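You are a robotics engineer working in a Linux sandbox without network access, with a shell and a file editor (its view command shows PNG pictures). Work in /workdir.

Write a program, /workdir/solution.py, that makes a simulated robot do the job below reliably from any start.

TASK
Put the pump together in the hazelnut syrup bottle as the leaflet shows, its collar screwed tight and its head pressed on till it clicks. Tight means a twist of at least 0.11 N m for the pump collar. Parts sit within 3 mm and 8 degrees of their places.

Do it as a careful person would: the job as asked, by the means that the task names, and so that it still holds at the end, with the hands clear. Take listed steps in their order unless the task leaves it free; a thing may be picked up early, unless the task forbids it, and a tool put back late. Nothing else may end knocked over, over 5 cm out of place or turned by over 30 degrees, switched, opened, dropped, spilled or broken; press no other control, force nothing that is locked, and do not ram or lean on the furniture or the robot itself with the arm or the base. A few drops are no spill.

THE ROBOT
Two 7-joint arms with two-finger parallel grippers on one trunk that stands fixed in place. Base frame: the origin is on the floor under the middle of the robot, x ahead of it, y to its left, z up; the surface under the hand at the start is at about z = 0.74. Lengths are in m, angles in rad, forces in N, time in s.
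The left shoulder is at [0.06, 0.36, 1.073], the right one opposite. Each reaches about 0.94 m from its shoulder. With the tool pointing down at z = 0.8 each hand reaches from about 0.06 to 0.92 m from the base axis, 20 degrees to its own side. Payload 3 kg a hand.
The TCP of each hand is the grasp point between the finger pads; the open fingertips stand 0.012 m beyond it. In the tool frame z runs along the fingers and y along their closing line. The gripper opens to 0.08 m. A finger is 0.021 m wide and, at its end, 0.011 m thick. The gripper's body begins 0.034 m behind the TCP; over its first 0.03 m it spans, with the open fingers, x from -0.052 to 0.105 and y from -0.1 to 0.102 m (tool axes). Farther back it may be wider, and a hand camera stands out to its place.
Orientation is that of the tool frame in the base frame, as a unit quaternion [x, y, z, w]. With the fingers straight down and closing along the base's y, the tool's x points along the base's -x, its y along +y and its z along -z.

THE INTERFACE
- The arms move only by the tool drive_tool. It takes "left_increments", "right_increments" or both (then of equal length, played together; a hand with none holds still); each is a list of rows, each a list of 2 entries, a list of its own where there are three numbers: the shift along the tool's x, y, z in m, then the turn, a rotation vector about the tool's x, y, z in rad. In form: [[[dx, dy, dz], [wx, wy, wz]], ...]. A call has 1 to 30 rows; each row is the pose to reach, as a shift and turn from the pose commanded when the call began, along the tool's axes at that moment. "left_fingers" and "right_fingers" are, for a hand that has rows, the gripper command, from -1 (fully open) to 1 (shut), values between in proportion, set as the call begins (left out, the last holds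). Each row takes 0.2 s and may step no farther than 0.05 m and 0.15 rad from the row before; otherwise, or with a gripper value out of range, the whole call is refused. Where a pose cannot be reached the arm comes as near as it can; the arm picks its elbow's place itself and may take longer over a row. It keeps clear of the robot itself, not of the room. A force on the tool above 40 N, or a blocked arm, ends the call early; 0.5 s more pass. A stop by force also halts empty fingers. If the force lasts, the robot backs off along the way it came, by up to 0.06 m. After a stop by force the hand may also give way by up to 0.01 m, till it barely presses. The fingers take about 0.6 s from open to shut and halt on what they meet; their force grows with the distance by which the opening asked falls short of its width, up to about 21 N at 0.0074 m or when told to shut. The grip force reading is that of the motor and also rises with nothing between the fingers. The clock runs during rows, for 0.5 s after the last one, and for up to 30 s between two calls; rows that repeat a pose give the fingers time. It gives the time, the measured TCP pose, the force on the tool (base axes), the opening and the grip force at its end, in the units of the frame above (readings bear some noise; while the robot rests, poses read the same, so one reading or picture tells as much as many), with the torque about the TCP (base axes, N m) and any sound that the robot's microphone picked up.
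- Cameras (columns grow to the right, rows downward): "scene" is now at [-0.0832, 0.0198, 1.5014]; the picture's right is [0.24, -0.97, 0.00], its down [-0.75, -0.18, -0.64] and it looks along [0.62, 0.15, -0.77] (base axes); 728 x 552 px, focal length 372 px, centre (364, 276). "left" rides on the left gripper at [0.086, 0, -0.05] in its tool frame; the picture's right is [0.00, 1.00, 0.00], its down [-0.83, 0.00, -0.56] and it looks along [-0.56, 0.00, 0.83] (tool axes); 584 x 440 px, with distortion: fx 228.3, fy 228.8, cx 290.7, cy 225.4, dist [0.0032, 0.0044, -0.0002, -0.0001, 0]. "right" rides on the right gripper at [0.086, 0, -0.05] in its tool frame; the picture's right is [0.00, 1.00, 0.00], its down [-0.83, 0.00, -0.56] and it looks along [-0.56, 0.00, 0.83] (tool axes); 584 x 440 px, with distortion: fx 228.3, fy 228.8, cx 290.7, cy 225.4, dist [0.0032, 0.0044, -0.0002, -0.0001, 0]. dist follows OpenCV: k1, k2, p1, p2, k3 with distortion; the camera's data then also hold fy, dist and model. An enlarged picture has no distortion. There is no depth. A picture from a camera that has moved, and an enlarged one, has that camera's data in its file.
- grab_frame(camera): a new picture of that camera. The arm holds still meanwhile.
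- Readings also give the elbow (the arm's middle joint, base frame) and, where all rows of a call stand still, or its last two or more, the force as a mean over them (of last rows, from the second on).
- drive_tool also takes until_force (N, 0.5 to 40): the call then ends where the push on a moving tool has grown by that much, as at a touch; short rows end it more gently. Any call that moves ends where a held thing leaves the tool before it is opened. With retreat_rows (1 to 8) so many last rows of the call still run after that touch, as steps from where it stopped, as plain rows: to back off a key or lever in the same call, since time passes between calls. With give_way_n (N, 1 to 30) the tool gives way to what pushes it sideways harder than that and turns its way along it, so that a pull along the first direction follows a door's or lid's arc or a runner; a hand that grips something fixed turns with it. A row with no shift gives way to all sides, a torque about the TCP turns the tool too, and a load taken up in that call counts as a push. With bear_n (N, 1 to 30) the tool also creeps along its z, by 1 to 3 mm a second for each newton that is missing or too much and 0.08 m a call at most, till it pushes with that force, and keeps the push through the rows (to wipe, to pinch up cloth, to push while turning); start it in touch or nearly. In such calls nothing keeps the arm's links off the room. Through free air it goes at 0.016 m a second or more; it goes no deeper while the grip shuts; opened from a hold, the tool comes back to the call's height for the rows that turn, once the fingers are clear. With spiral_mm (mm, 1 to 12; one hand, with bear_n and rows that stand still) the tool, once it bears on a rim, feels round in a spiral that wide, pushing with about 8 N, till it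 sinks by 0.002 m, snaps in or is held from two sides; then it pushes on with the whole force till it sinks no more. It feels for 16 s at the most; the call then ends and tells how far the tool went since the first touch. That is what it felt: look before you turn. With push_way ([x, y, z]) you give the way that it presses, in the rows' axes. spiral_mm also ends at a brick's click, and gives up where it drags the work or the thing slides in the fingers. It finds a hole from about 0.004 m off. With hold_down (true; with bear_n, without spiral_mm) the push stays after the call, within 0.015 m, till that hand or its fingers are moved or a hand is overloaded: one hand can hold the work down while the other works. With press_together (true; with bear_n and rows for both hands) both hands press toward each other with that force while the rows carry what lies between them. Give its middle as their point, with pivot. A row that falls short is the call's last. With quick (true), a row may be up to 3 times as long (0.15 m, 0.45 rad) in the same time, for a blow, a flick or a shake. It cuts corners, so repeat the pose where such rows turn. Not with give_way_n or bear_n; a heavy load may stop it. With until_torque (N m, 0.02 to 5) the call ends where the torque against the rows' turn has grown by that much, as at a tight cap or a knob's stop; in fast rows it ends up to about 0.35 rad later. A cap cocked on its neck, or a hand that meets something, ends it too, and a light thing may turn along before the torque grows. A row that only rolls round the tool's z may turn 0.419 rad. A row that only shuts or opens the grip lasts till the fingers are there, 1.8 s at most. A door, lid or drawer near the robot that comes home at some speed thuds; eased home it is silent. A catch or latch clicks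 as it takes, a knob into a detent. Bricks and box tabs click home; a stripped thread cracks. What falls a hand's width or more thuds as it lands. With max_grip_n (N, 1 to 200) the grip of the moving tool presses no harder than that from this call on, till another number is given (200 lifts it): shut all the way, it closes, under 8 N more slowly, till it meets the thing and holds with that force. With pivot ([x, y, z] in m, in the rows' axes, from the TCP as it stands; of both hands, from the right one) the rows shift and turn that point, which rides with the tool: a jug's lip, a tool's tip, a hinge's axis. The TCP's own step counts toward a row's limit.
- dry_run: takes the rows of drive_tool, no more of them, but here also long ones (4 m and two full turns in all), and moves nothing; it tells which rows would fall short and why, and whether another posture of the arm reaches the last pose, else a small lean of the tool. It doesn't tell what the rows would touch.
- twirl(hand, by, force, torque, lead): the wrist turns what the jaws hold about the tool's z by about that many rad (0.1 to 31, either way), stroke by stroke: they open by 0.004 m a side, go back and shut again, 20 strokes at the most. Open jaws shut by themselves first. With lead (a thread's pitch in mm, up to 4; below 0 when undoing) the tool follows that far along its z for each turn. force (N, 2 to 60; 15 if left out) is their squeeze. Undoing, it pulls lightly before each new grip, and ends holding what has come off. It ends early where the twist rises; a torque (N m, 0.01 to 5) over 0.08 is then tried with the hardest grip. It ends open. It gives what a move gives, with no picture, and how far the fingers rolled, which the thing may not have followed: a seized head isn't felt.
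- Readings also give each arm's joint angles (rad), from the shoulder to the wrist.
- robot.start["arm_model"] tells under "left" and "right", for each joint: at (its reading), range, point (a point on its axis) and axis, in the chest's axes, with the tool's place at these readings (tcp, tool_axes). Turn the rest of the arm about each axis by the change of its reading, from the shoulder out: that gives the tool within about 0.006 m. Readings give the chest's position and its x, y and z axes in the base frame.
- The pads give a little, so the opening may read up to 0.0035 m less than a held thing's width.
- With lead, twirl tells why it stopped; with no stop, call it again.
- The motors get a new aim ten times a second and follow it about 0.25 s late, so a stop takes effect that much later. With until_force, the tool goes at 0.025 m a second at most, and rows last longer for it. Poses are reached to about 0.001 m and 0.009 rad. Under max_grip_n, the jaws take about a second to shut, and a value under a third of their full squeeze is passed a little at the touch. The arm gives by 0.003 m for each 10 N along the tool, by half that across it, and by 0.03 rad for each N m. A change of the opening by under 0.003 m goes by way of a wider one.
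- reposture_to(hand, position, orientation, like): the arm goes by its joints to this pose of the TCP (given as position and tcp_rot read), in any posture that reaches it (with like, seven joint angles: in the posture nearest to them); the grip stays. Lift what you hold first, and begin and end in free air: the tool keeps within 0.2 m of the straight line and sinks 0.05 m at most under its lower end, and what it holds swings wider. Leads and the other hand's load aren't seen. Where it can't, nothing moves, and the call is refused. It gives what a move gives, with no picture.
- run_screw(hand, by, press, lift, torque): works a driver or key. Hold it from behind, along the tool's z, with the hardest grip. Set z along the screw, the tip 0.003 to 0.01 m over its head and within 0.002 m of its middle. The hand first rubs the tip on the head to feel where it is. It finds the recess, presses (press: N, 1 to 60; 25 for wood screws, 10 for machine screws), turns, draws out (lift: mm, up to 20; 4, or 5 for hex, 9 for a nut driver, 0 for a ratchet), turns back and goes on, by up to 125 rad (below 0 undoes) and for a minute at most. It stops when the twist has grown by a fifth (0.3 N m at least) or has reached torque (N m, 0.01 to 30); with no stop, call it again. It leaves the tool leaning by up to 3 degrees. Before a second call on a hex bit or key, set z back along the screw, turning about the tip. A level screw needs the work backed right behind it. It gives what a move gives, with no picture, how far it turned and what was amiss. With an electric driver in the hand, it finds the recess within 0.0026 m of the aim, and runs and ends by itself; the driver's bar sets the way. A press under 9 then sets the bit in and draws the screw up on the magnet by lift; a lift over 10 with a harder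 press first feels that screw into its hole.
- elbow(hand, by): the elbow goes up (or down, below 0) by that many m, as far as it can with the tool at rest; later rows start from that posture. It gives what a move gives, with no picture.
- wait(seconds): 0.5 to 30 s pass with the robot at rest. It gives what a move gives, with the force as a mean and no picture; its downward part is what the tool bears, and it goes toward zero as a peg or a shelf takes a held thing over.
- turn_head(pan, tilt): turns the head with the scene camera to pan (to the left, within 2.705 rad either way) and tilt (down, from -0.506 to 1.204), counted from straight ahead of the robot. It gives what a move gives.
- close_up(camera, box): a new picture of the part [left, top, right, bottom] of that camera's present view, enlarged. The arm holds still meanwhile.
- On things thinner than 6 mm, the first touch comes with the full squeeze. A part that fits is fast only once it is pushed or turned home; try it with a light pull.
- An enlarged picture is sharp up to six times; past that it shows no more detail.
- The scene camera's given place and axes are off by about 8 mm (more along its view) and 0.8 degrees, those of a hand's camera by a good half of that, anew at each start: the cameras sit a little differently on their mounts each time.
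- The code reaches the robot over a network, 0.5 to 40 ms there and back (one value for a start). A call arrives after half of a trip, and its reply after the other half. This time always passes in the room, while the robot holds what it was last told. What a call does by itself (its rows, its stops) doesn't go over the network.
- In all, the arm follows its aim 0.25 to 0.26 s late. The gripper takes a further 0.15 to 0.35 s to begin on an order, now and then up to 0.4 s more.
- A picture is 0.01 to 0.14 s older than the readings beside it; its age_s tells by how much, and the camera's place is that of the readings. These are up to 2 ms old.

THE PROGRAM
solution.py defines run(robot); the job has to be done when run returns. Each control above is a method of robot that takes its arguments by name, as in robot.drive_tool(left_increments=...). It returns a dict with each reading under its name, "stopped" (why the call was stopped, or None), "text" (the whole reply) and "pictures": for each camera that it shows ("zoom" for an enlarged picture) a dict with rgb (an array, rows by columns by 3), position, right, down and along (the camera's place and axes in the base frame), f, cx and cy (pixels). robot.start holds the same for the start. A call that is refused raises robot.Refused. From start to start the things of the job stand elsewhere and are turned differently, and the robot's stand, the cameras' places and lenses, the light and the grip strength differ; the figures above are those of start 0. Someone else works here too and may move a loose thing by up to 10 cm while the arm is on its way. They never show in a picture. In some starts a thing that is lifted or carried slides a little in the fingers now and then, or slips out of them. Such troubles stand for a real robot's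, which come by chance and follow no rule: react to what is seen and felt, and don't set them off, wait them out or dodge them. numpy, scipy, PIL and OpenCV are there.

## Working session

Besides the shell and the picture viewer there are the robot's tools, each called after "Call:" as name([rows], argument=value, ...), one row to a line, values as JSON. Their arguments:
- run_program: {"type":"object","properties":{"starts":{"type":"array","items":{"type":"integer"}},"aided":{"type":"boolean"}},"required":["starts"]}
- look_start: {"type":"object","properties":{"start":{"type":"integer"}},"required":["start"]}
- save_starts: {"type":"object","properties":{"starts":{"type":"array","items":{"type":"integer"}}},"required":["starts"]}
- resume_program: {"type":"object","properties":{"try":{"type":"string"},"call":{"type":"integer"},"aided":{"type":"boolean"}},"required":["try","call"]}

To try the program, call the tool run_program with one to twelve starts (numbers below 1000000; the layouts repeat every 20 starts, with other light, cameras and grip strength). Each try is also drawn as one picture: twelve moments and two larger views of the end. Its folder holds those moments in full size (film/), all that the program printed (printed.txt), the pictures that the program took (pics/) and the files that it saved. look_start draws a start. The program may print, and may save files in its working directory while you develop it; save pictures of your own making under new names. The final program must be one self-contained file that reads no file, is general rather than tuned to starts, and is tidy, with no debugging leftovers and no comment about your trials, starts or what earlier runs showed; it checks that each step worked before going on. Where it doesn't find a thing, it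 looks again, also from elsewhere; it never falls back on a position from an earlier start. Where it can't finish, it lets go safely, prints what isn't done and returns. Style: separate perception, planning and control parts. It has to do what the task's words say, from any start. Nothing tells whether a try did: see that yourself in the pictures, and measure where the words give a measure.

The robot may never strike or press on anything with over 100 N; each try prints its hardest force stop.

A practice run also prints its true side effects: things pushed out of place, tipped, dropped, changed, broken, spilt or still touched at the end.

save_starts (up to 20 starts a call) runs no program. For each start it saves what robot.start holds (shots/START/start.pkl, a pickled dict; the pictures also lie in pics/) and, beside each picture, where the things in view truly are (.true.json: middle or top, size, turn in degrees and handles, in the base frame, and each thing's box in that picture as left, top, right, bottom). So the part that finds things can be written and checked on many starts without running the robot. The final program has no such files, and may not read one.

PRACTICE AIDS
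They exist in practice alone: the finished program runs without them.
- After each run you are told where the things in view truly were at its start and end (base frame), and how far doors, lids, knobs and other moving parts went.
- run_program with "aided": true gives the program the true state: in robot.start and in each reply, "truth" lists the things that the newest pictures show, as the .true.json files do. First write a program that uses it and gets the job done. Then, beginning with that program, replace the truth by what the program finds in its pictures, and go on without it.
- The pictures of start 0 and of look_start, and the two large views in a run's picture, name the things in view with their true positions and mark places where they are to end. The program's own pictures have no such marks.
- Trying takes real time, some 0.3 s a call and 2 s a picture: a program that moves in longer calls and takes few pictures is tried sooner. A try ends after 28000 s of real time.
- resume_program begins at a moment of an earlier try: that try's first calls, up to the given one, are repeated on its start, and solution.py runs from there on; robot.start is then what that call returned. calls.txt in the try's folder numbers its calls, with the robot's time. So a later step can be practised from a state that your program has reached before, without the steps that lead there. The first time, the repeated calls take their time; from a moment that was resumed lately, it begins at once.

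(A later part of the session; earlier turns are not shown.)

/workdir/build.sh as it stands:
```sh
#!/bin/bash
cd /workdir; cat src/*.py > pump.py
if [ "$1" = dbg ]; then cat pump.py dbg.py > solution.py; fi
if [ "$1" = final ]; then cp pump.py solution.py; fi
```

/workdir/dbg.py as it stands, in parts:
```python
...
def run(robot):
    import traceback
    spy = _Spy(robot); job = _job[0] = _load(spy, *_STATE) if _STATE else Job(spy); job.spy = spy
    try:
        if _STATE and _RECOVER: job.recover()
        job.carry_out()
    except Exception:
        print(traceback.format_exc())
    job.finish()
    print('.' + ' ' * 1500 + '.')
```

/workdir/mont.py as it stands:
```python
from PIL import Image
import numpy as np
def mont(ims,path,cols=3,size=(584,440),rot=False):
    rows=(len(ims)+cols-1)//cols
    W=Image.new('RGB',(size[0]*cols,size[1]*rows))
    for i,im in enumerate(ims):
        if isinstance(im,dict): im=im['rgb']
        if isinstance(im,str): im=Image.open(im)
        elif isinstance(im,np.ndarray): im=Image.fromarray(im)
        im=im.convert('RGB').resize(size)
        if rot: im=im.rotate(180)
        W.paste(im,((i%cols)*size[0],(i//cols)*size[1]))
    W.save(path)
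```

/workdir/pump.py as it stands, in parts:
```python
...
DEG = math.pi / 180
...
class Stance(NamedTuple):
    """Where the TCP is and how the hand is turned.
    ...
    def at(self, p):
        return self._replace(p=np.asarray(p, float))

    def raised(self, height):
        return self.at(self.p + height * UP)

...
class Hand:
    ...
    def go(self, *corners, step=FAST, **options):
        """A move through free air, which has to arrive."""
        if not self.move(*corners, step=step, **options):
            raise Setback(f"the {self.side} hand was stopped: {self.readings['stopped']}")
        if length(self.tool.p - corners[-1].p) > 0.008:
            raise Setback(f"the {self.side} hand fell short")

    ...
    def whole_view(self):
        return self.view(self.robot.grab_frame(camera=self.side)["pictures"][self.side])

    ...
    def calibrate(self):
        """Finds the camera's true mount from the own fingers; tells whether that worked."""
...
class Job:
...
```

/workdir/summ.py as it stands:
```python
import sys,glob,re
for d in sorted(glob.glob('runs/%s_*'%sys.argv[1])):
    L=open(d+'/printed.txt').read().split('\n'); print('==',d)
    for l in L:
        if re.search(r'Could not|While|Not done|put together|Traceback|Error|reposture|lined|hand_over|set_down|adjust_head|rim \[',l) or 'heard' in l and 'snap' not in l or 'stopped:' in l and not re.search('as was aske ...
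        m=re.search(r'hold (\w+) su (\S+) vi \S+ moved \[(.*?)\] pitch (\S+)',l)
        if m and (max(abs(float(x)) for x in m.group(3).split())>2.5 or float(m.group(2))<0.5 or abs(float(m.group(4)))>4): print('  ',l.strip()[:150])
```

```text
truly, at the start (base frame, m): hazelnut syrup bottle middle [0.446, -0.13, 0.812], turned 107.0 degrees; pump barrel middle [0.574, 0.067, 0.825], turned -82.0 degrees; pump spring middle [0.523, 0.167, 0.758], turned 176.0 degrees; pump plunger middle [0.508, -0.044, 0.767], turned -128.0 degrees; pump collar middle [0.415, 0.007, 0.756], turned 35.0 degrees; pump head middle [0.658, -0.003, 0.753], turned 102.0 degrees; drying stand middle [0.585, -0.011, 0.773], turned -82.0 degrees
truly, at the end (base frame, m): hazelnut syrup bottle middle [0.443, -0.132, 0.812], turned 116.0 degrees; pump barrel middle [0.443, -0.133, 0.824], turned -76.0 degrees; pump plunger middle [0.444, -0.132, 0.906], turned -116.0 degrees; pump collar middle [0.443, -0.132, 0.887], turned 38.0 degrees; pump head middle [0.464, -0.123, 0.931], turned 115.0 degrees; bean funnel middle [0.53, 0.63, 0.873], turned -90.0 degrees; worn burr middle [0.46, 0.46, 0.752], turned -70.0 degrees; blue espresso cup middle [0.44, -0.69, 0.771], turned -85.0 degrees
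tle su 0.88 vi 0.54 moved [-0.37 -0.89 -0.07] err [-1.8 -0.2  0.7] tilt 0.1/0 true [0.443, -0.132, 0.812] yaw 116.0 collar [[0.443, -0.132, 0.887], 38.0]
    [472] track collar su 0.76 vi 0.85 moved [ 1.34 -0.89  3.15] err [-1.1 -0.1  0.8] tilt 0.0/0 true [0.443, -0.132, 0.887]
    [473] track bottle su 0.89 vi 0.54 moved [ 0.08  0.04 -0.06] err [-1.9 -0.3  0.7] tilt 0.1/0 true [0.443, -0.132, 0.812] yaw 116.0 collar [[0.443, -0.132, 0.887], 38.0]
    [474] track head su 0.69 vi 1.00 moved [-0.19 -0.44  1.69] err [ 1.3  0.2 -1.5] tilt 3.7/7 true [0.464, -0.123, 0.931] dyaw -1.7
    [474] track head su 0.55 vi 1.00 moved [ 0.06 -1.58  1.51] err [ 4.7 -2.2 -1.4] tilt 4.8/7 true [0.464, -0.123, 0.931] dyaw 12.7
    [474] track head su 0.69 vi 1.00 moved [-0.18 -1.45  0.71] err [ 1.3  0.2 -1.5] tilt 3.7/7 true [0.464, -0.123, 0.931] dyaw -1.7
   lined 2.542949251933516 1.709934153639558 3.72967678860916
Done: line up the spout
  [474 t=654 real=1267] finish []
The pump is put together.
.                                                                                                                                                                                                                                                                                                                                                                                                                                                                                                                                                                                                                                                                                                                                                                                                                                                                                                                                                                                                                                                                                                                                                                                                                                                                                                                                                                                                                                                          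                                                                                                  .

start 58: the program ran to its end; ended at 514 s after 375 calls; force stops 0; side effects: none; picture: runs/023_start58/film.png
truly, at the start (base frame, m): hazelnut syrup bottle middle [0.61, -0.26, 0.812], turned -135.0 degrees; pump barrel middle [0.541, 0.019, 0.825], turned -59.0 degrees; pump spring middle [0.483, -0.273, 0.758], turned -84.0 degrees; pump plunger middle [0.376, -0.112, 0.767], turned -117.0 degrees; pump collar middle [0.392, -0.256, 0.756], turned -93.0 degrees; pump head middle [0.403, 0.038, 0.753], turned 120.0 degrees; drying stand middle [0.581, -0.048, 0.773], turned -59.0 degrees; pump leaflet middle [0.82, -0.003, 0.873], turned -79.0 degrees; blue espresso cup middle [0.44, -0.74, 0.771], turned -85.0 degrees
truly, at the end (base frame, m): hazelnut syrup bottle middle [0.608, -0.261, 0.812], turned -123.0 degrees; pump barrel middle [0.607, -0.262, 0.824], turned -47.0 degrees; pump spring middle [0.607, -0.262, 0.861], turned -81.0 degrees; pump plunger middle [0.607, -0.262, 0.906], turned -95.0 degrees; pump collar middle [0.608, -0.261, 0.887], turned -80.0 degrees; pump head middle [0.591, -0.252, 0.933], turned -122.0 degrees; bean funnel middle [0.53, 0.58, 0.873], turned -90.0 degrees; worn burr middle [0.46, 0.41, 0.752], turned -70.0 degrees; blue espresso cup middle [0.44, -0.74, 0.771], turned -85.0 degrees
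 su 0.78 vi 0.55 moved [-0.16 -0.29 -0.06] err [-1.4 -0.7  0.7] tilt 0.1/0 true [0.608, -0.261, 0.812] yaw -123.0 collar [[0.608, -0.261, 0.887], -80.0]
    [370] track collar su 0.80 vi 0.84 moved [-1.56 -0.85  3.29] err [-0.9 -0.7  0.9] tilt 0.4/0 true [0.608, -0.261, 0.887]
    [371] track bottle su 0.81 vi 0.55 moved [-0.02  0.01 -0.06] err [-1.4 -0.7  0.7] tilt 0.1/0 true [0.608, -0.261, 0.812] yaw -123.0 collar [[0.608, -0.261, 0.887], -80.0]
    [372] track head su 0.91 vi 1.00 moved [-2.61 -0.98  2.84] err [0.3 0.1 0. ] tilt 2.4/1 true [0.591, -0.252, 0.933] dyaw 0.6
    [372] track head su 0.69 vi 1.00 moved [-2.6  -0.99  2.82] err [ 2.8  1.8 -0.1] tilt 2.5/1 true [0.591, -0.252, 0.933] dyaw -8.3
    [372] track head su 0.92 vi 1.00 moved [-2.55 -0.92  2.75] err [ 0.4  0.1 -0. ] tilt 2.4/1 true [0.591, -0.252, 0.933] dyaw 0.7
   lined 0.6598790628654936 -1.7184793648194545 2.416025143104159
Done: line up the spout
  [372 t=506 real=1109] finish []
The pump is put together.
.                                                                                                                                                                                                                                                                                                                                                                                                                                                                                                                                                                                                                                                                                                                                                                                                                                                                                                                                                                                                                                                                                                                                                                                                                                                                                                                                                                                                                                                          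                                                                                                  .

start 59: the program ran to its end; ended at 480 s after 366 calls; force stops 0; side effects: none; picture: runs/023_start59/film.png
truly, at the start (base frame, m): hazelnut syrup bottle middle [0.4, -0.096, 0.812], turned 53.0 degrees; pump barrel middle [0.472, 0.219, 0.825], turned -92.0 degrees; pump spring middle [0.493, 0.125, 0.77], turned -133.0 degrees; pump plunger middle [0.504, 0.173, 0.779], turned 120.0 degrees; pump collar middle [0.547, -0.052, 0.756], turned -89.0 degrees; pump head middle [0.583, 0.232, 0.753], turned -85.0 degrees; drying stand middle [0.47, 0.141, 0.773], turned -92.0 degrees; pump leaflet middle [0.778, -0.013, 0.873], turned -76.0 degrees; scrap tray middle [0.56, 0.51, 0.754], turned -90.0 degrees; worn burr middle [0.41, 0.51, 0.752], turned -70.0 degrees
truly, at the end (base frame, m): hazelnut syrup bottle middle [0.397, -0.099, 0.812], turned 58.0 degrees; pump barrel middle [0.396, -0.1, 0.824], turned -87.0 degrees; pump plunger middle [0.396, -0.1, 0.906], turned 125.0 degrees; pump collar middle [0.397, -0.099, 0.888], turned -80.0 degrees; pump head middle [0.594, 0.297, 0.751], turned 53.0 degrees; bean funnel middle [0.48, 0.68, 0.873], turned -90.0 degrees; blue espresso cup middle [0.39, -0.64, 0.771], turned -85.0 degrees; worn burr middle [0.41, 0.51, 0.752], turned -70.0 degrees; green espresso cup middle [0.505, -0.635, 0.771], turned -110.0 degrees; red espresso cup middle [0.38, -0.75, 0.771], turned -78.0 degrees; scrap tray middle [0.56, 0.51, 0.754], turned -90.0 degrees
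 [[0.397, -0.099, 0.888], -80.0]
    [353] track head su 0.59 vi 1.00 moved [ 0.02  0.47 -0.02] err [-3.   0.4  3.7] tilt 90.0/90 true [0.594, 0.297, 0.751] dyaw -94.1
  <state 353>
  [353 t=465 real=1043] choose_grasp ['head']
Could not press on the head yet: no hand can grip the head where it is
  <state 353>
  [353 t=465 real=1043] recover []
    [360] track drying stand su 0.87 vi 1.00 moved [-0.5  -0.3   0.28] err [-0.7 -0.2  5.6] tilt 0.6/0 true [0.47, 0.141, 0.773]
    [361] track bottle su 0.75 vi 0.56 moved [-1.53 -1.05 -0.12] err [-0.8 -1.   0.6] tilt 0.4/0 true [0.397, -0.099, 0.812] yaw 58.0 collar [[0.397, -0.099, 0.888], -80.0]
    [362] track head su 0.61 vi 1.00 moved [ 0.36 -0.1  -0.  ] err [-2.7 -0.2  3.7] tilt 90.1/90 true [0.594, 0.297, 0.751] dyaw -94.1
  <state 362>
  [362 t=470 real=1056] choose_grasp ['head']
Could not press on the head yet: no hand can grip the head where it is
  [362 t=470 real=1056] finish []
Not done: press on the head, line up the spout
.                                                                                                                                                                                                                                                                                                                                                                                                                                                                                                                                                                                                                                                                                                                                                                                                                                                                                                                                                                                                                                                                                                                                                                                                                                                                                                                                                                                                                                                          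                                                                                                  .
```

```bash
cd /workdir && sed -i "s/' ' \* 1500/' ' * 2600/" dbg.py; python3 summ.py 023 | awk '{k=$0; gsub(/\[[0-9]+.*\] /,"",k); if(seen[d k]++<2) print; if($1=="==") d=$2}' | cut -c1-170
```

```text
== runs/023_start40
   [115] hold spring su 0.65 vi 0.96 moved [-0.09  0.18  3.34] pitch -2.9 w 14.0 err [ 0.8 -0.  -0.2] tilt 2.7/1 true [0.439, -0.025, 0.942]
   Could not put on the collar yet: the collar is not where it was
   lined 1.1676383379306128 -1.0714718039372544 1.8612245169981214
   The pump is put together.
== runs/023_start41
   [70] hold barrel su 0.68 vi 0.85 moved [-3.41 -0.58  5.2 ] pitch -0.6 w 19.1 err [ 1.6 -0.2 -0.9] tilt 1.0/1 true [0.317, -0.106, 0.984]
   [152] reposture [0.033, -0.747, -0.464, 2.464, -0.318, 1.381, -0.251] [0.258, -0.677, 0.284, 2.627, 0.194, 1.182, 0.41]
   Could not put in the plunger yet: the right hand has no way to its goal
   [169] reposture [0.033, -0.742, -0.469, 2.466, -0.318, 1.372, -0.26] [0.258, -0.679, 0.284, 2.627, 0.194, 1.182, 0.412]
   Could not put in the plunger yet: the right hand has no way to its goal
   [184] reposture [0.03, -0.745, -0.466, 2.468, -0.314, 1.372, -0.255] [0.258, -0.679, 0.284, 2.628, 0.194, 1.182, 0.41]
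   [199] reposture [0.047, -0.738, -0.473, 2.457, -0.319, 1.375, -0.251] [0.258, -0.681, 0.283, 2.628, 0.194, 1.182, 0.41]
   [213] reposture [0.045, -0.744, -0.475, 2.464, -0.323, 1.374, -0.253] [0.258, -0.679, 0.284, 2.628, 0.194, 1.182, 0.412]
   [227] reposture [0.042, -0.744, -0.475, 2.463, -0.319, 1.375, -0.253] [0.258, -0.681, 0.284, 2.628, 0.194, 1.182, 0.412]
   [241] reposture [0.042, -0.74, -0.466, 2.456, -0.319, 1.379, -0.251] [0.258, -0.681, 0.284, 2.628, 0.194, 1.182, 0.412]
   [241 t=288 real=720] set_down ['right']
   While clearing the right hand: there is no place to set the plunger down
   Not done: put in the plunger, put on the collar, screw the collar tight, find the label, press on the head, line up the spout
== runs/023_start42
   [105] hold spring su 0.63 vi 0.97 moved [1.25 0.05 0.89] pitch 5.6 w 14.4 err [ 1.6 -0.5 -1.3] tilt 5.4/1 true [0.579, -0.183, 0.946]
   [126] reposture [0.365, -0.663, 0.192, 2.628, 0.127, 1.175, 0.466] [-0.075, -0.714, -0.389, 2.471, -0.257, 1.353, -0.319]
   Could not put on the collar yet: the right hand was stopped: stopped in row 2 (right hand): the force on the tool changed by as much as was asked; the
   lined 1.0269824623226027 2.9037675760081547 2.5816400948881015
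   The pump is put together.
== runs/023_start45
   Could not put on the collar yet: the left hand was stopped: stopped in row 2 (left hand): the force on the tool changed by as much as was asked; the c
   Could not put on the collar yet: the left hand was stopped: stopped in row 3 (left hand): the force on the tool changed by as much as was asked; the c
   Could not put on the collar yet: the left hand was stopped: stopped in row 2 (left hand): the force on the tool changed by as much as was asked; the c
   Could not put on the collar yet: the left hand was stopped: stopped in row 3 (left hand): the force on the tool changed by as much as was asked; the c
   [438] stopped: stopped in row 1 (left hand): the arm was blocked (forearm on something outside); the comm
   Could not press on the head yet: the left hand was stopped: stopped in row 1 (left hand): the arm was blocked (forearm on something outside); the comm
   [462] stopped: stopped in row 1 (left hand): the arm was blocked (forearm on something outside); the comm
   Could not press on the head yet: the left hand was stopped: stopped in row 1 (left hand): the arm was blocked (forearm on something outside); the comm
   [534] stopped: stopped in row 2 (left hand): the arm was blocked (forearm on something outside); the comm
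   Could not press on the head yet: the left hand was stopped: stopped in row 2 (left hand): the arm was blocked (forearm on something outside); the comm
   Not done: press on the head, line up the spout
== runs/023_start49
   Could not press on the head yet: the left hand fell short
   [332] stopped: stopped in row 6 (left hand): the arm was blocked (forearm on something outside); the comm
   Could not press on the head yet: the fingers did not close on the head
   Could not press on the head yet: the left hand fell short
   [391] stopped: stopped in row 6 (left hand): the arm was blocked (forearm on something outside); the comm
   Could not press on the head yet: the fingers did not close on the head
   Not done: press on the head, line up the spout
== runs/023_start52
   [303] reposture [0.058, -0.752, -0.482, 2.464, -0.328, 1.381, -0.241] [0.241, -0.684, 0.3, 2.63, 0.202, 1.178, 0.398]
   Could not press on the head yet: there is no way to the bottle with the head
   lined 0.7357889776803512 5.617020181124146 1.19172788768901
   [346 t=457 real=1000] adjust_head ['right', '', '', '']
   lined 2.872855888803729 -1.1921236597414397 3.2525912461725563
   [366 t=484 real=1039] adjust_head ['right', '', '', '']
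   lined 2.6755603279438427 0.8919702878349306 3.8397800212007795
   The pump is put together.
== runs/023_start53
   [103] hold spring su 0.62 vi 0.95 moved [-1.01  0.1  -1.74] pitch -5.8 w 14.1 err [-0.3  0.5  1.8] tilt 5.6/1 true [0.375, -0.003, 0.945]
   lined 0.6664913470267944 -1.337704756146544 0.9322253941690887
   The pump is put together.
== runs/023_start54
   Could not put in the spring yet: the right hand was stopped: stopped in row 2 (right hand): the force on the tool changed by as much as was asked; the
   Could not put in the spring yet: the right hand was stopped: stopped in row 2 (right hand): the force on the tool changed by as much as was asked; the
   Not done: put in the spring, put in the plunger, put on the collar, screw the collar tight, find the label, press on the head, line up the spout
== runs/023_start55
   lined 1.0569060113554063 0.5503553820044847 2.2005510870425944
   The pump is put together.
== runs/023_start56
   [115] hold spring su 0.63 vi 0.95 moved [-0.83 -0.15 -0.65] pitch 4.6 w 13.8 err [ 1.3 -0.4 -0.3] tilt 4.6/0 true [0.447, -0.129, 0.945]
   lined 2.0094381604164115 0.44356197782933166 3.0202994478328753
   [354 t=468 real=1007] adjust_head ['right', '', '', '']
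   lined 4.8158802099537255 -2.6979781731689685 8.008131966176174
   [376 t=503 real=1053] adjust_head ['right', '', '', '']
   lined 3.7668409347203453 2.5247574605743694 6.647902746114453
   Could not line up the spout yet: the head does not stay in line
   lined 4.338752333902193 0.23895117407583905 6.627038803323503
   lined 3.7851350472573575 0.5421620505190565 6.612546704158569
   lined 2.542949251933516 1.709934153639558 3.72967678860916
   The pump is put together.
== runs/023_start58
   lined 0.2800321939716118 10.144904356093306 2.1865218475205803
   [351 t=475 real=1070] adjust_head ['right', '', '', '']
   lined 0.6598790628654936 -1.7184793648194545 2.416025143104159
   The pump is put together.
== runs/023_start59
   Could not press on the head yet: the head is not where it was
   Could not press on the head yet: no hand can grip the head where it is
   Could not press on the head yet: no hand can grip the head where it is
   Not done: press on the head, line up the spout
```

```bash
cd /workdir && sed -n '/Done: find the label/,$p' runs/023_start59/printed.txt | cut -c1-170 | head -16; grep -n "head" runs/023_start59/printed.txt | head -5 | cut -c1-170; echo; grep -n "  ->" runs/023_start59/printed.txt; echo; sed -n '/Done: put in the barrel/,$p' runs/023_start54/printed.txt | cut -c1-170 | head -12;  echo; sed -n '/Done: put in the plunger/,$p' runs/023_start45/printed.txt | cut -c1-170 | head -12; echo;  sed -n '/Done: put in the plunger/,$p' runs/023_start42/printed.txt | cut -c1-170 | head -12
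```

```text
Done: find the label
  <state 292>
  [292 t=404 real=926] choose_grasp ['head']
     -> left p [602.25 233.28 761.69] yaw 4 lean 0 open 46
    [298] track head su 0.93 vi 1.00 moved [-0.77 -0.36 -0.19] err [-1.1 -0.6 -0.7] tilt 0.3/0 true [0.583, 0.232, 0.753] dyaw -0.4
    [301] track head su 0.00 vi 1.00 moved [2.01 3.21 0.  ] err [-15.  -64.5   1.3] tilt 0.3/90 true [0.594, 0.297, 0.751] dyaw -129.4
Could not press on the head yet: the head is not where it was
  <state 301>
  [301 t=423 real=949] recover []
    [312] track drying stand su 0.82 vi 1.00 moved [-0.69 -0.05  0.27] err [-1.   0.   5.7] tilt 0.6/0 true [0.47, 0.141, 0.773]
    [313] track bottle su 0.74 vi 0.56 moved [-1.76 -0.99 -0.13] err [-1.1 -0.9  0.6] tilt 0.4/0 true [0.397, -0.099, 0.812] yaw 58.0 collar [[0.397, -0.099, 0.888], -80.
    [314] track head su 0.00 vi 1.00 moved [1.99 2.49 0.  ] err [ -9.8 -61.2   1.3] tilt 0.3/90 true [0.594, 0.297, 0.751] dyaw -144.4
    [315] track head su 0.00 vi 1.00 moved [-1.51  3.99  0.  ] err [-13.3 -59.7   1.3] tilt 0.3/90 true [0.594, 0.297, 0.751] dyaw -144.4
    [317] identify head near [605. 305.] credit 0.52 err [-2.9 -0.1  3.8] tilt 90.0/90 true [0.594, 0.297, 0.751] dyaw -93.7
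  <state 317>
  [317 t=437 real=986] choose_grasp ['head']
5:    [32] identify head near [605. 225.] credit 0.27 err [ 3.1  1.9 -0.2] tilt 179.7/0 true [0.583, 0.232, 0.753] dyaw 2.2
6:    [34] identify head near [550. -50.] credit 0.27 err [ -32.3 -301.9   -0.3] tilt 0.6/0 true [0.583, 0.232, 0.753] dyaw 78.2
7:    [36] identify head near [545. -55.] credit 0.28 err [ -33.8 -270.1   -0.5] tilt 0.8/0 true [0.583, 0.232, 0.753] dyaw -86.4
8:    [38] identify head near [605. 230.] credit 0.77 err [-0.2  0.  -0.4] tilt 0.2/0 true [0.583, 0.232, 0.753] dyaw -1.4
113:  [292 t=404 real=926] choose_grasp ['head']

17:     -> left p [471.99 219.07 902.74] yaw 0 lean 0 open 37
31:     -> left p [492.91 124.16 785.4 ] yaw -15 lean 0 open 31
46:     -> left p [504.84 173.74 798.86] yaw 0 lean 0 open 26
64:     -> right p [547.32 -52.82 772.78] yaw 0 lean 0 open 45
114:     -> left p [602.25 233.28 761.69] yaw 4 lean 0 open 46

Done: put in the barrel
  <state 100>
  [100 t=132 real=425] choose_grasp ['spring']
     -> right p [ 481.3  -130.36  773.32] yaw 30 lean 0 open 31
    [105] track drying stand su 0.83 vi 0.93 moved [ 1.88 -1.16 -0.58] err [-0.3 -0.1  6.3] tilt 0.5/0 true [0.548, -0.12, 0.773]
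    [106] track spring su 0.64 vi 1.00 moved [ 2.04  0.81 -0.03] err [ 1.4 -0.2 -0. ] tilt 0.6/0 true [0.482, -0.13, 0.758]
    [109] track spring su 0.58 vi 0.96 moved [-0.26  0.07  0.04] err [ 1.2 -0.  -0. ] tilt 0.4/0 true [0.482, -0.13, 0.758]
      [116] stopped: stopped in row 2 (right hand): the force on the tool changed by as much as was asked; the 
Could not put in the spring yet: the right hand was stopped: stopped in row 2 (right hand): the force on the tool changed by as much as was asked; the commanded pose now 
  <state 116>
  [116 t=153 real=459] recover []
    [125] track drying stand su 0.91 vi 1.00 moved [-1.56  0.49  0.23] err [-1.6  0.1  6.2] tilt 0.3/0 true [0.548, -0.12, 0.773]

Done: put in the plunger
  <state 166>
  [166 t=189 real=470] choose_grasp ['collar']
     -> left p [462.75 208.96 772.62] yaw -45 lean 0 open 45
    [171] track collar su 0.85 vi 1.00 moved [-0.67 -0.19 -0.  ] err [-0.6 -0.7  0.4] tilt 0.1/0 true [0.463, 0.209, 0.756]
    [174] track collar su 0.91 vi 1.00 moved [ 0.35 -0.88  0.22] err [ 0.3 -1.   0.6] tilt 0.1/0 true [0.463, 0.209, 0.756]
      [181] stopped: stopped in row 2 (left hand): the force on the tool changed by as much as was asked; the c
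Could not put on the collar yet: the left hand was stopped: stopped in row 2 (left hand): the force on the tool changed by as much as was asked; the commanded pose now li
  <state 181>
  [181 t=210 real=503] recover []
    [190] track drying stand su 0.79 vi 0.84 moved [-1.97 -0.22  0.17] err [-3.1  0.   6.4] tilt 0.4/0 true [0.593, 0.14, 0.773]
    [191] track bottle su 0.75 vi 0.73 moved [-0.05 -0.08 -0.1 ] err [-1.2 -0.   0.6] tilt 0.1/0 true [0.487, 0.125, 0.812] yaw -175.0 collar 

Done: put in the plunger
  <state 167>
  [167 t=201 real=444] choose_grasp ['collar']
     -> right p [566.8  -98.68 772.72] yaw -45 lean 0 open 45
    [174] track collar su 0.79 vi 1.00 moved [ 0.13 -0.44 -0.04] err [0.1 0.  0.5] tilt 0.3/0 true [0.567, -0.099, 0.756]
    [177] track collar su 0.82 vi 1.00 moved [ 0.22 -0.28  0.13] err [ 0.4 -0.   0.6] tilt 0.4/0 true [0.567, -0.099, 0.756]
      [181] stopped: stopped in row 2 (right hand): the force on the tool changed by as much as was asked; the 
Could not put on the collar yet: the right hand was stopped: stopped in row 2 (right hand): the force on the tool changed by as much as was asked; the commanded pose now 
  <state 181>
  [181 t=229 real=480] recover []
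    [192] track drying stand su 0.79 vi 1.00 moved [-3.55  0.95  0.19] at [641.9 207.7 740.3]
    [193] track bottle su 0.82 vi 0.82 moved [-2.58  2.16 -0.01] err [-3.4  1.9  0.7] tilt 0.2/0 true [0.58, -0.184, 0.812] yaw -25.0 collar 
```

```bash
cd /workdir && ls runs/023_start45/film runs/023_start49/film; python3 -c "
from mont import *
import glob
f=lambda s,i: sorted(glob.glob('runs/023_start%d/film/*.png'%s))[i]
print([f(45,i) for i in range(14)])
"; sed -n '/Done: find the label/,$p' runs/023_start49/printed.txt | cut -c1-170 | head -26
```

```text
runs/023_start45/film:
00_0s.png
01_34s.png
02_73s.png
03_114s.png
04_144s.png
05_205s.png
06_259s.png
07_364s.png
08_448s.png
09_616s.png
10_731s.png
11_818s.png

runs/023_start49/film:
00_0s.png
01_22s.png
02_69s.png
03_94s.png
04_125s.png
05_160s.png
06_222s.png
07_275s.png
08_343s.png
09_436s.png
10_610s.png
11_687s.png
Done: find the label
  <state 290>
  [290 t=388 real=923] choose_grasp ['head']
     -> left p [ 648.76 -104.8   766.59] yaw 45 lean 0 open 33
    [296] track head su 0.79 vi 1.00 moved [ 1.97 -0.69 -0.11] err [-0.1  0.4 -0.6] tilt 179.3/180 true [0.645, -0.124, 0.753] dyaw -179.3
    [299] track head su 0.62 vi 1.00 moved [1.29 1.03 0.12] err [ 1.2  0.4 -0.2] tilt 179.9/180 true [0.645, -0.124, 0.753] dyaw 179.8
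Could not press on the head yet: the left hand fell short
  <state 306>
  [306 t=415 real=958] recover []
    [315] track drying stand su 0.92 vi 1.00 moved [-1.41 -0.66  1.61] err [-1.7 -0.4  6. ] tilt 0.4/0 true [0.6, 0.051, 0.773]
    [316] track bottle su 0.78 vi 0.57 moved [-1.36 -0.26  0.01] err [-1.5  0.6  0.7] tilt 1.0/0 true [0.524, -0.117, 0.812] yaw 17.0 collar [[0.524, -0.117, 0.887], 123.
    [317] track head su 0.63 vi 1.00 moved [-3.13 -0.39 -0.02] err [-1.6  0.5 -0.3] tilt 179.8/180 true [0.645, -0.124, 0.753] dyaw -177.3
  <state 317>
  [317 t=429 real=982] choose_grasp ['head']
     -> left p [ 652.01 -104.46  766.6 ] yaw 30 lean 0 open 33
    [323] track head su 0.74 vi 1.00 moved [-1.33 -1.16 -0.1 ] err [-0.3  0.1 -0.5] tilt 179.4/180 true [0.645, -0.124, 0.753] dyaw -179.3
    [326] track head su 0.65 vi 1.00 moved [ 1.08  0.64 -0.01] err [ 0.7  0.3 -0.3] tilt 179.9/180 true [0.645, -0.124, 0.753] dyaw 179.9
      [332] stopped: stopped in row 6 (left hand): the arm was blocked (forearm on something outside); the comm
Could not press on the head yet: the fingers did not close on the head
  <state 336>
  [336 t=460 real=1025] recover []
    [345] track drying stand su 0.81 vi 1.00 moved [-1.17 -1.35  0.87] err [-2.1 -0.7  6.1] tilt 0.4/0 true [0.6, 0.051, 0.773]
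    [346] track bottle su 0.81 vi 0.57 moved [-1.48 -0.66  0.01] err [-1.6  0.3  0.8] tilt 0.9/0 true [0.524, -0.117, 0.812] yaw 17.0 collar [[0.524, -0.117, 0.887], 123.
    [347] track head su 0.66 vi 1.00 moved [-3.09  0.01 -0.03] err [-1.8  0.3 -0.4] tilt 179.9/180 true [0.645, -0.124, 0.753] dyaw -177.3
  <state 347>
  [347 t=474 real=1047] choose_grasp ['head']Traceback (most recent call last):
  File "<string>", line 5, in <module>
    print([f(45,i) for i in range(14)])
           ~^^^^^^
  File "<string>", line 4, in <lambda>
    f=lambda s,i: sorted(glob.glob('runs/023_start%d/film/*.png'%s))[i]
                  ~~~~~~~~~~~~~~~~~~~~~~~~~~~~~~~~~~~~~~~~~~~~~~~~~~^^^
IndexError: list index out of range
```

```bash
cd /workdir && python3 -c "
from mont import *
import glob
def near(run,n):
    f=sorted(glob.glob('runs/%s/dbg_*.jpg'%run)); return min(f,key=lambda x:abs(int(x.split('dbg_')[1][:4])-n))
mont([near('023_start59',298),near('023_start59',301),near('023_start59',314),near('023_start54',109),near('023_start45',174),near('023_start42',177)],'pics/a.png',cols=3)
mont(['runs/023_start45/film/%s.png'%x for x in ('05_205s','09_616s','10_731s')]+['runs/023_start49/film/%s.png'%x for x in ('09_436s','10_610s','11_687s')],'pics/b.png',cols=3)
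"; grep -n "stopped:" runs/023_start49/printed.txt | head -3;  sed -n 110,118p runs/023_start54/calls.txt | tr '\n' ' '; sed -n 174,182p runs/023_start45/calls.txt | tr '\n' ' ';  sed -n 174,182p runs/023_start42/calls.txt | tr '\n' ' '
```

```text
20:      [84] stopped: stopped in row 9 (left hand): the force on the tool changed by as much as was asked; the c
52:      [161] stopped: stopped in row 9 (left hand): the force on the tool changed by as much as was asked; the c
67:      [204] stopped: stopped in row 3 (left hand): the force on the tool changed by as much as was asked; the c
110 148.6 s drive_tool 111 149.3 s drive_tool 112 150.0 s drive_tool 113 150.7 s drive_tool 114 151.4 s drive_tool 115 152.2 s drive_tool 116 153.3 s drive_tool 117 156.2 s drive_tool 118 156.9 s drive_tool 174 204.6 s close_up 175 205.6 s drive_tool 176 206.3 s drive_tool 177 207.0 s drive_tool 178 207.8 s drive_tool 179 208.5 s drive_tool 180 209.2 s drive_tool 181 210.4 s drive_tool 182 213.9 s drive_tool 174 217.4 s close_up 175 218.4 s drive_tool 176 225.1 s drive_tool 177 225.1 s close_up 178 226.1 s drive_tool 179 226.9 s drive_tool 180 227.7 s drive_tool 181 228.7 s drive_tool 182 232.1 s drive_tool 
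```

View /workdir/pics/a.png

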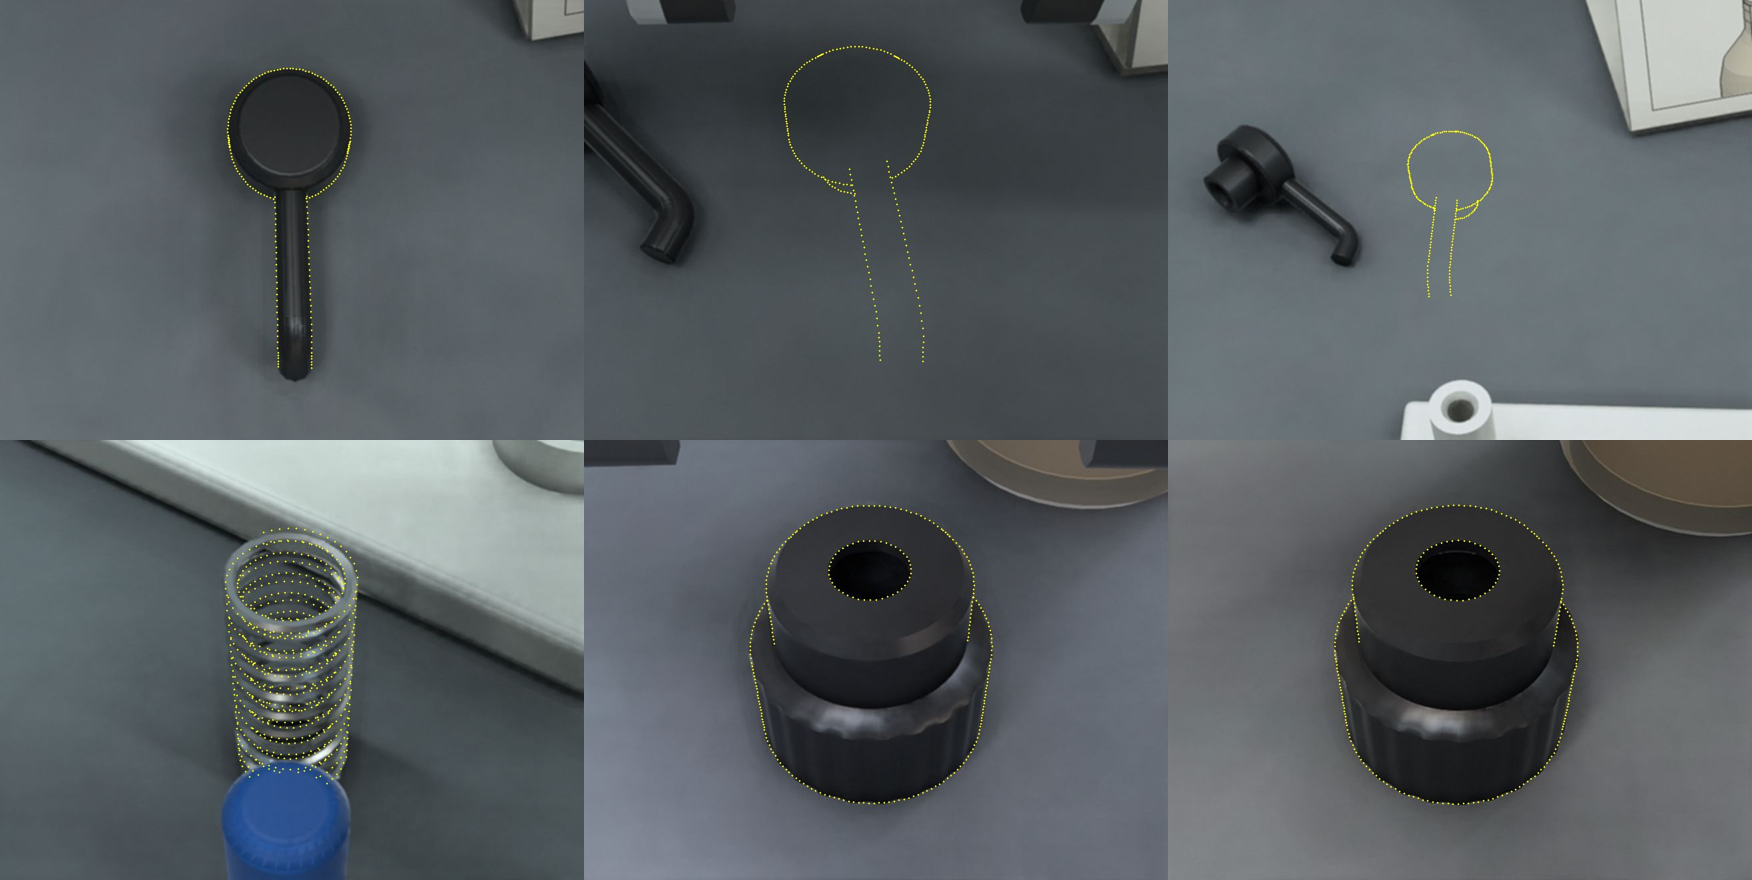

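View /workdir/pics/b.png

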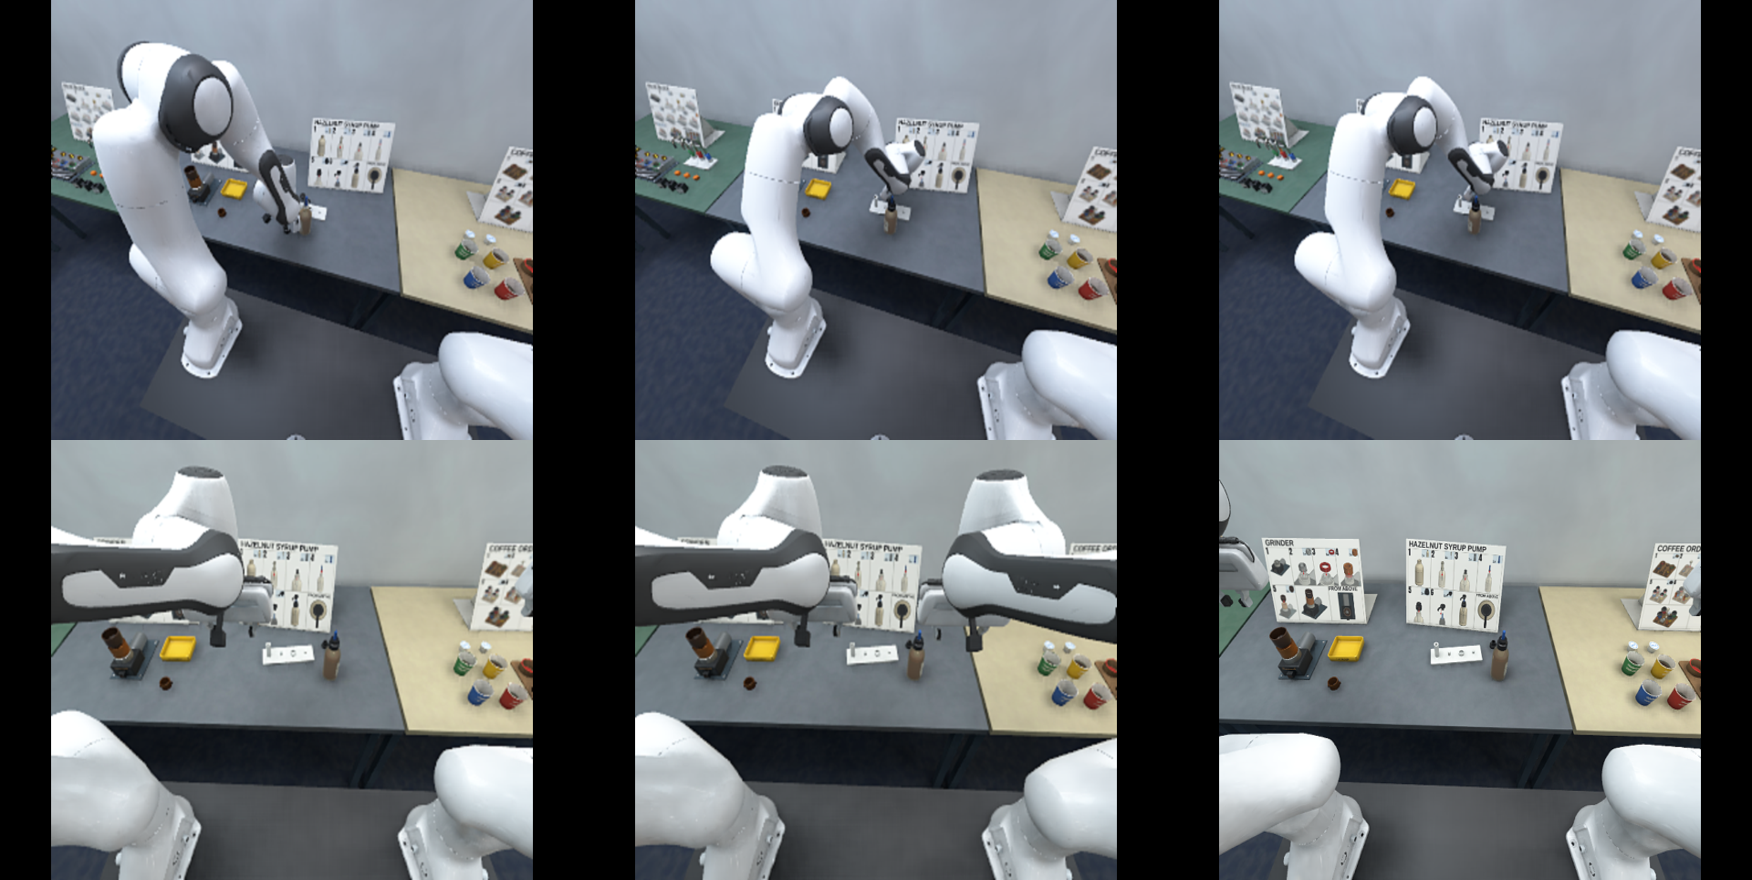

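```bash
cd /workdir && ./build.sh && cat pump.py > solution.py && cat >> solution.py <<'EOF'

def run(robot):
    import pickle
    job=Job(robot); L,R=job.hands; out=[]
    for h in job.hands: h.go(h.stance.at([*h.stance.p[:2],1.09]),h.lookout)
    for h in job.hands: h.calibrate()
    for a,b in ((L,R),(R,L)):
        s=a.sign
        b.go(Stance(np.array([0.45,-0.3*s,1.12]),0,0))
        a.go(Stance(np.array([0.45,0.2*s,1.12]),0,0))
        b.go(Stance(np.array([0.45,-0.15*s,1.12]),math.pi/2*s,56*DEG))
        a.go(Stance(np.array([0.45,0.12*s,0.97]),0,0))
        for yaw in (90,45,0,-45,-90,-135,-180):
            a.go(a.stance._replace(yaw=yaw*DEG*s)); v=b.whole_view(); sc=robot.grab_frame(camera='scene')['pictures']['scene']
            out.append((a.side,yaw,tuple(a.tool),a.joints,v.rgb,tuple(v.camera),v.focal,v.centre,sc))
        a.go(a.stance._replace(yaw=0)); a.go(a.stance.raised(0.15)); a.go(Stance(np.array([0.45,0.3*s,1.12])))
        b.go(Stance(np.array([0.45,-0.2*s,1.12]),0,0))
    pickle.dump((out,{k:v for k,v in robot.start.items() if k!='pictures'}),open('hand.pkl','wb'))
EOF
```

```text
(no output)
```

Call:
run_program(starts=[43], aided=true)

```text
start 43: the program ran to its end; ended at 87 s after 80 calls; force stops 0; side effects: none; picture: runs/024_start43/film.png
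truly, at the start (base frame, m): hazelnut syrup bottle middle [0.504, -0.141, 0.812], turned 47.0 degrees; pump barrel middle [0.449, 0.127, 0.825], turned -101.0 degrees; pump spring middle [0.339, -0.033, 0.758], turned 17.0 degrees; pump plunger middle [0.333, -0.139, 0.767], turned 126.0 degrees; pump collar middle [0.531, 0.092, 0.756], turned -128.0 degrees; pump head middle [0.558, -0.013, 0.753], turned 125.0 degrees; pump leaflet middle [0.726, -0.165, 0.873], turned -88.0 degrees; drying stand middle [0.435, 0.051, 0.773], turned -101.0 degrees; scrap tray middle [0.51, 0.46, 0.754], turned -90.0 degrees
truly, at the end (base frame, m): hazelnut syrup bottle middle [0.504, -0.141, 0.812], turned 47.0 degrees; pump barrel middle [0.449, 0.127, 0.825], turned -101.0 degrees; pump spring middle [0.339, -0.033, 0.758], turned 17.0 degrees; pump plunger middle [0.333, -0.139, 0.767], turned 126.0 degrees; pump collar middle [0.531, 0.092, 0.756], turned -128.0 degrees; pump head middle [0.558, -0.013, 0.753], turned 125.0 degrees; drying stand middle [0.435, 0.051, 0.773], turned -101.0 degrees; pump leaflet middle [0.726, -0.165, 0.873], turned -88.0 degrees
```

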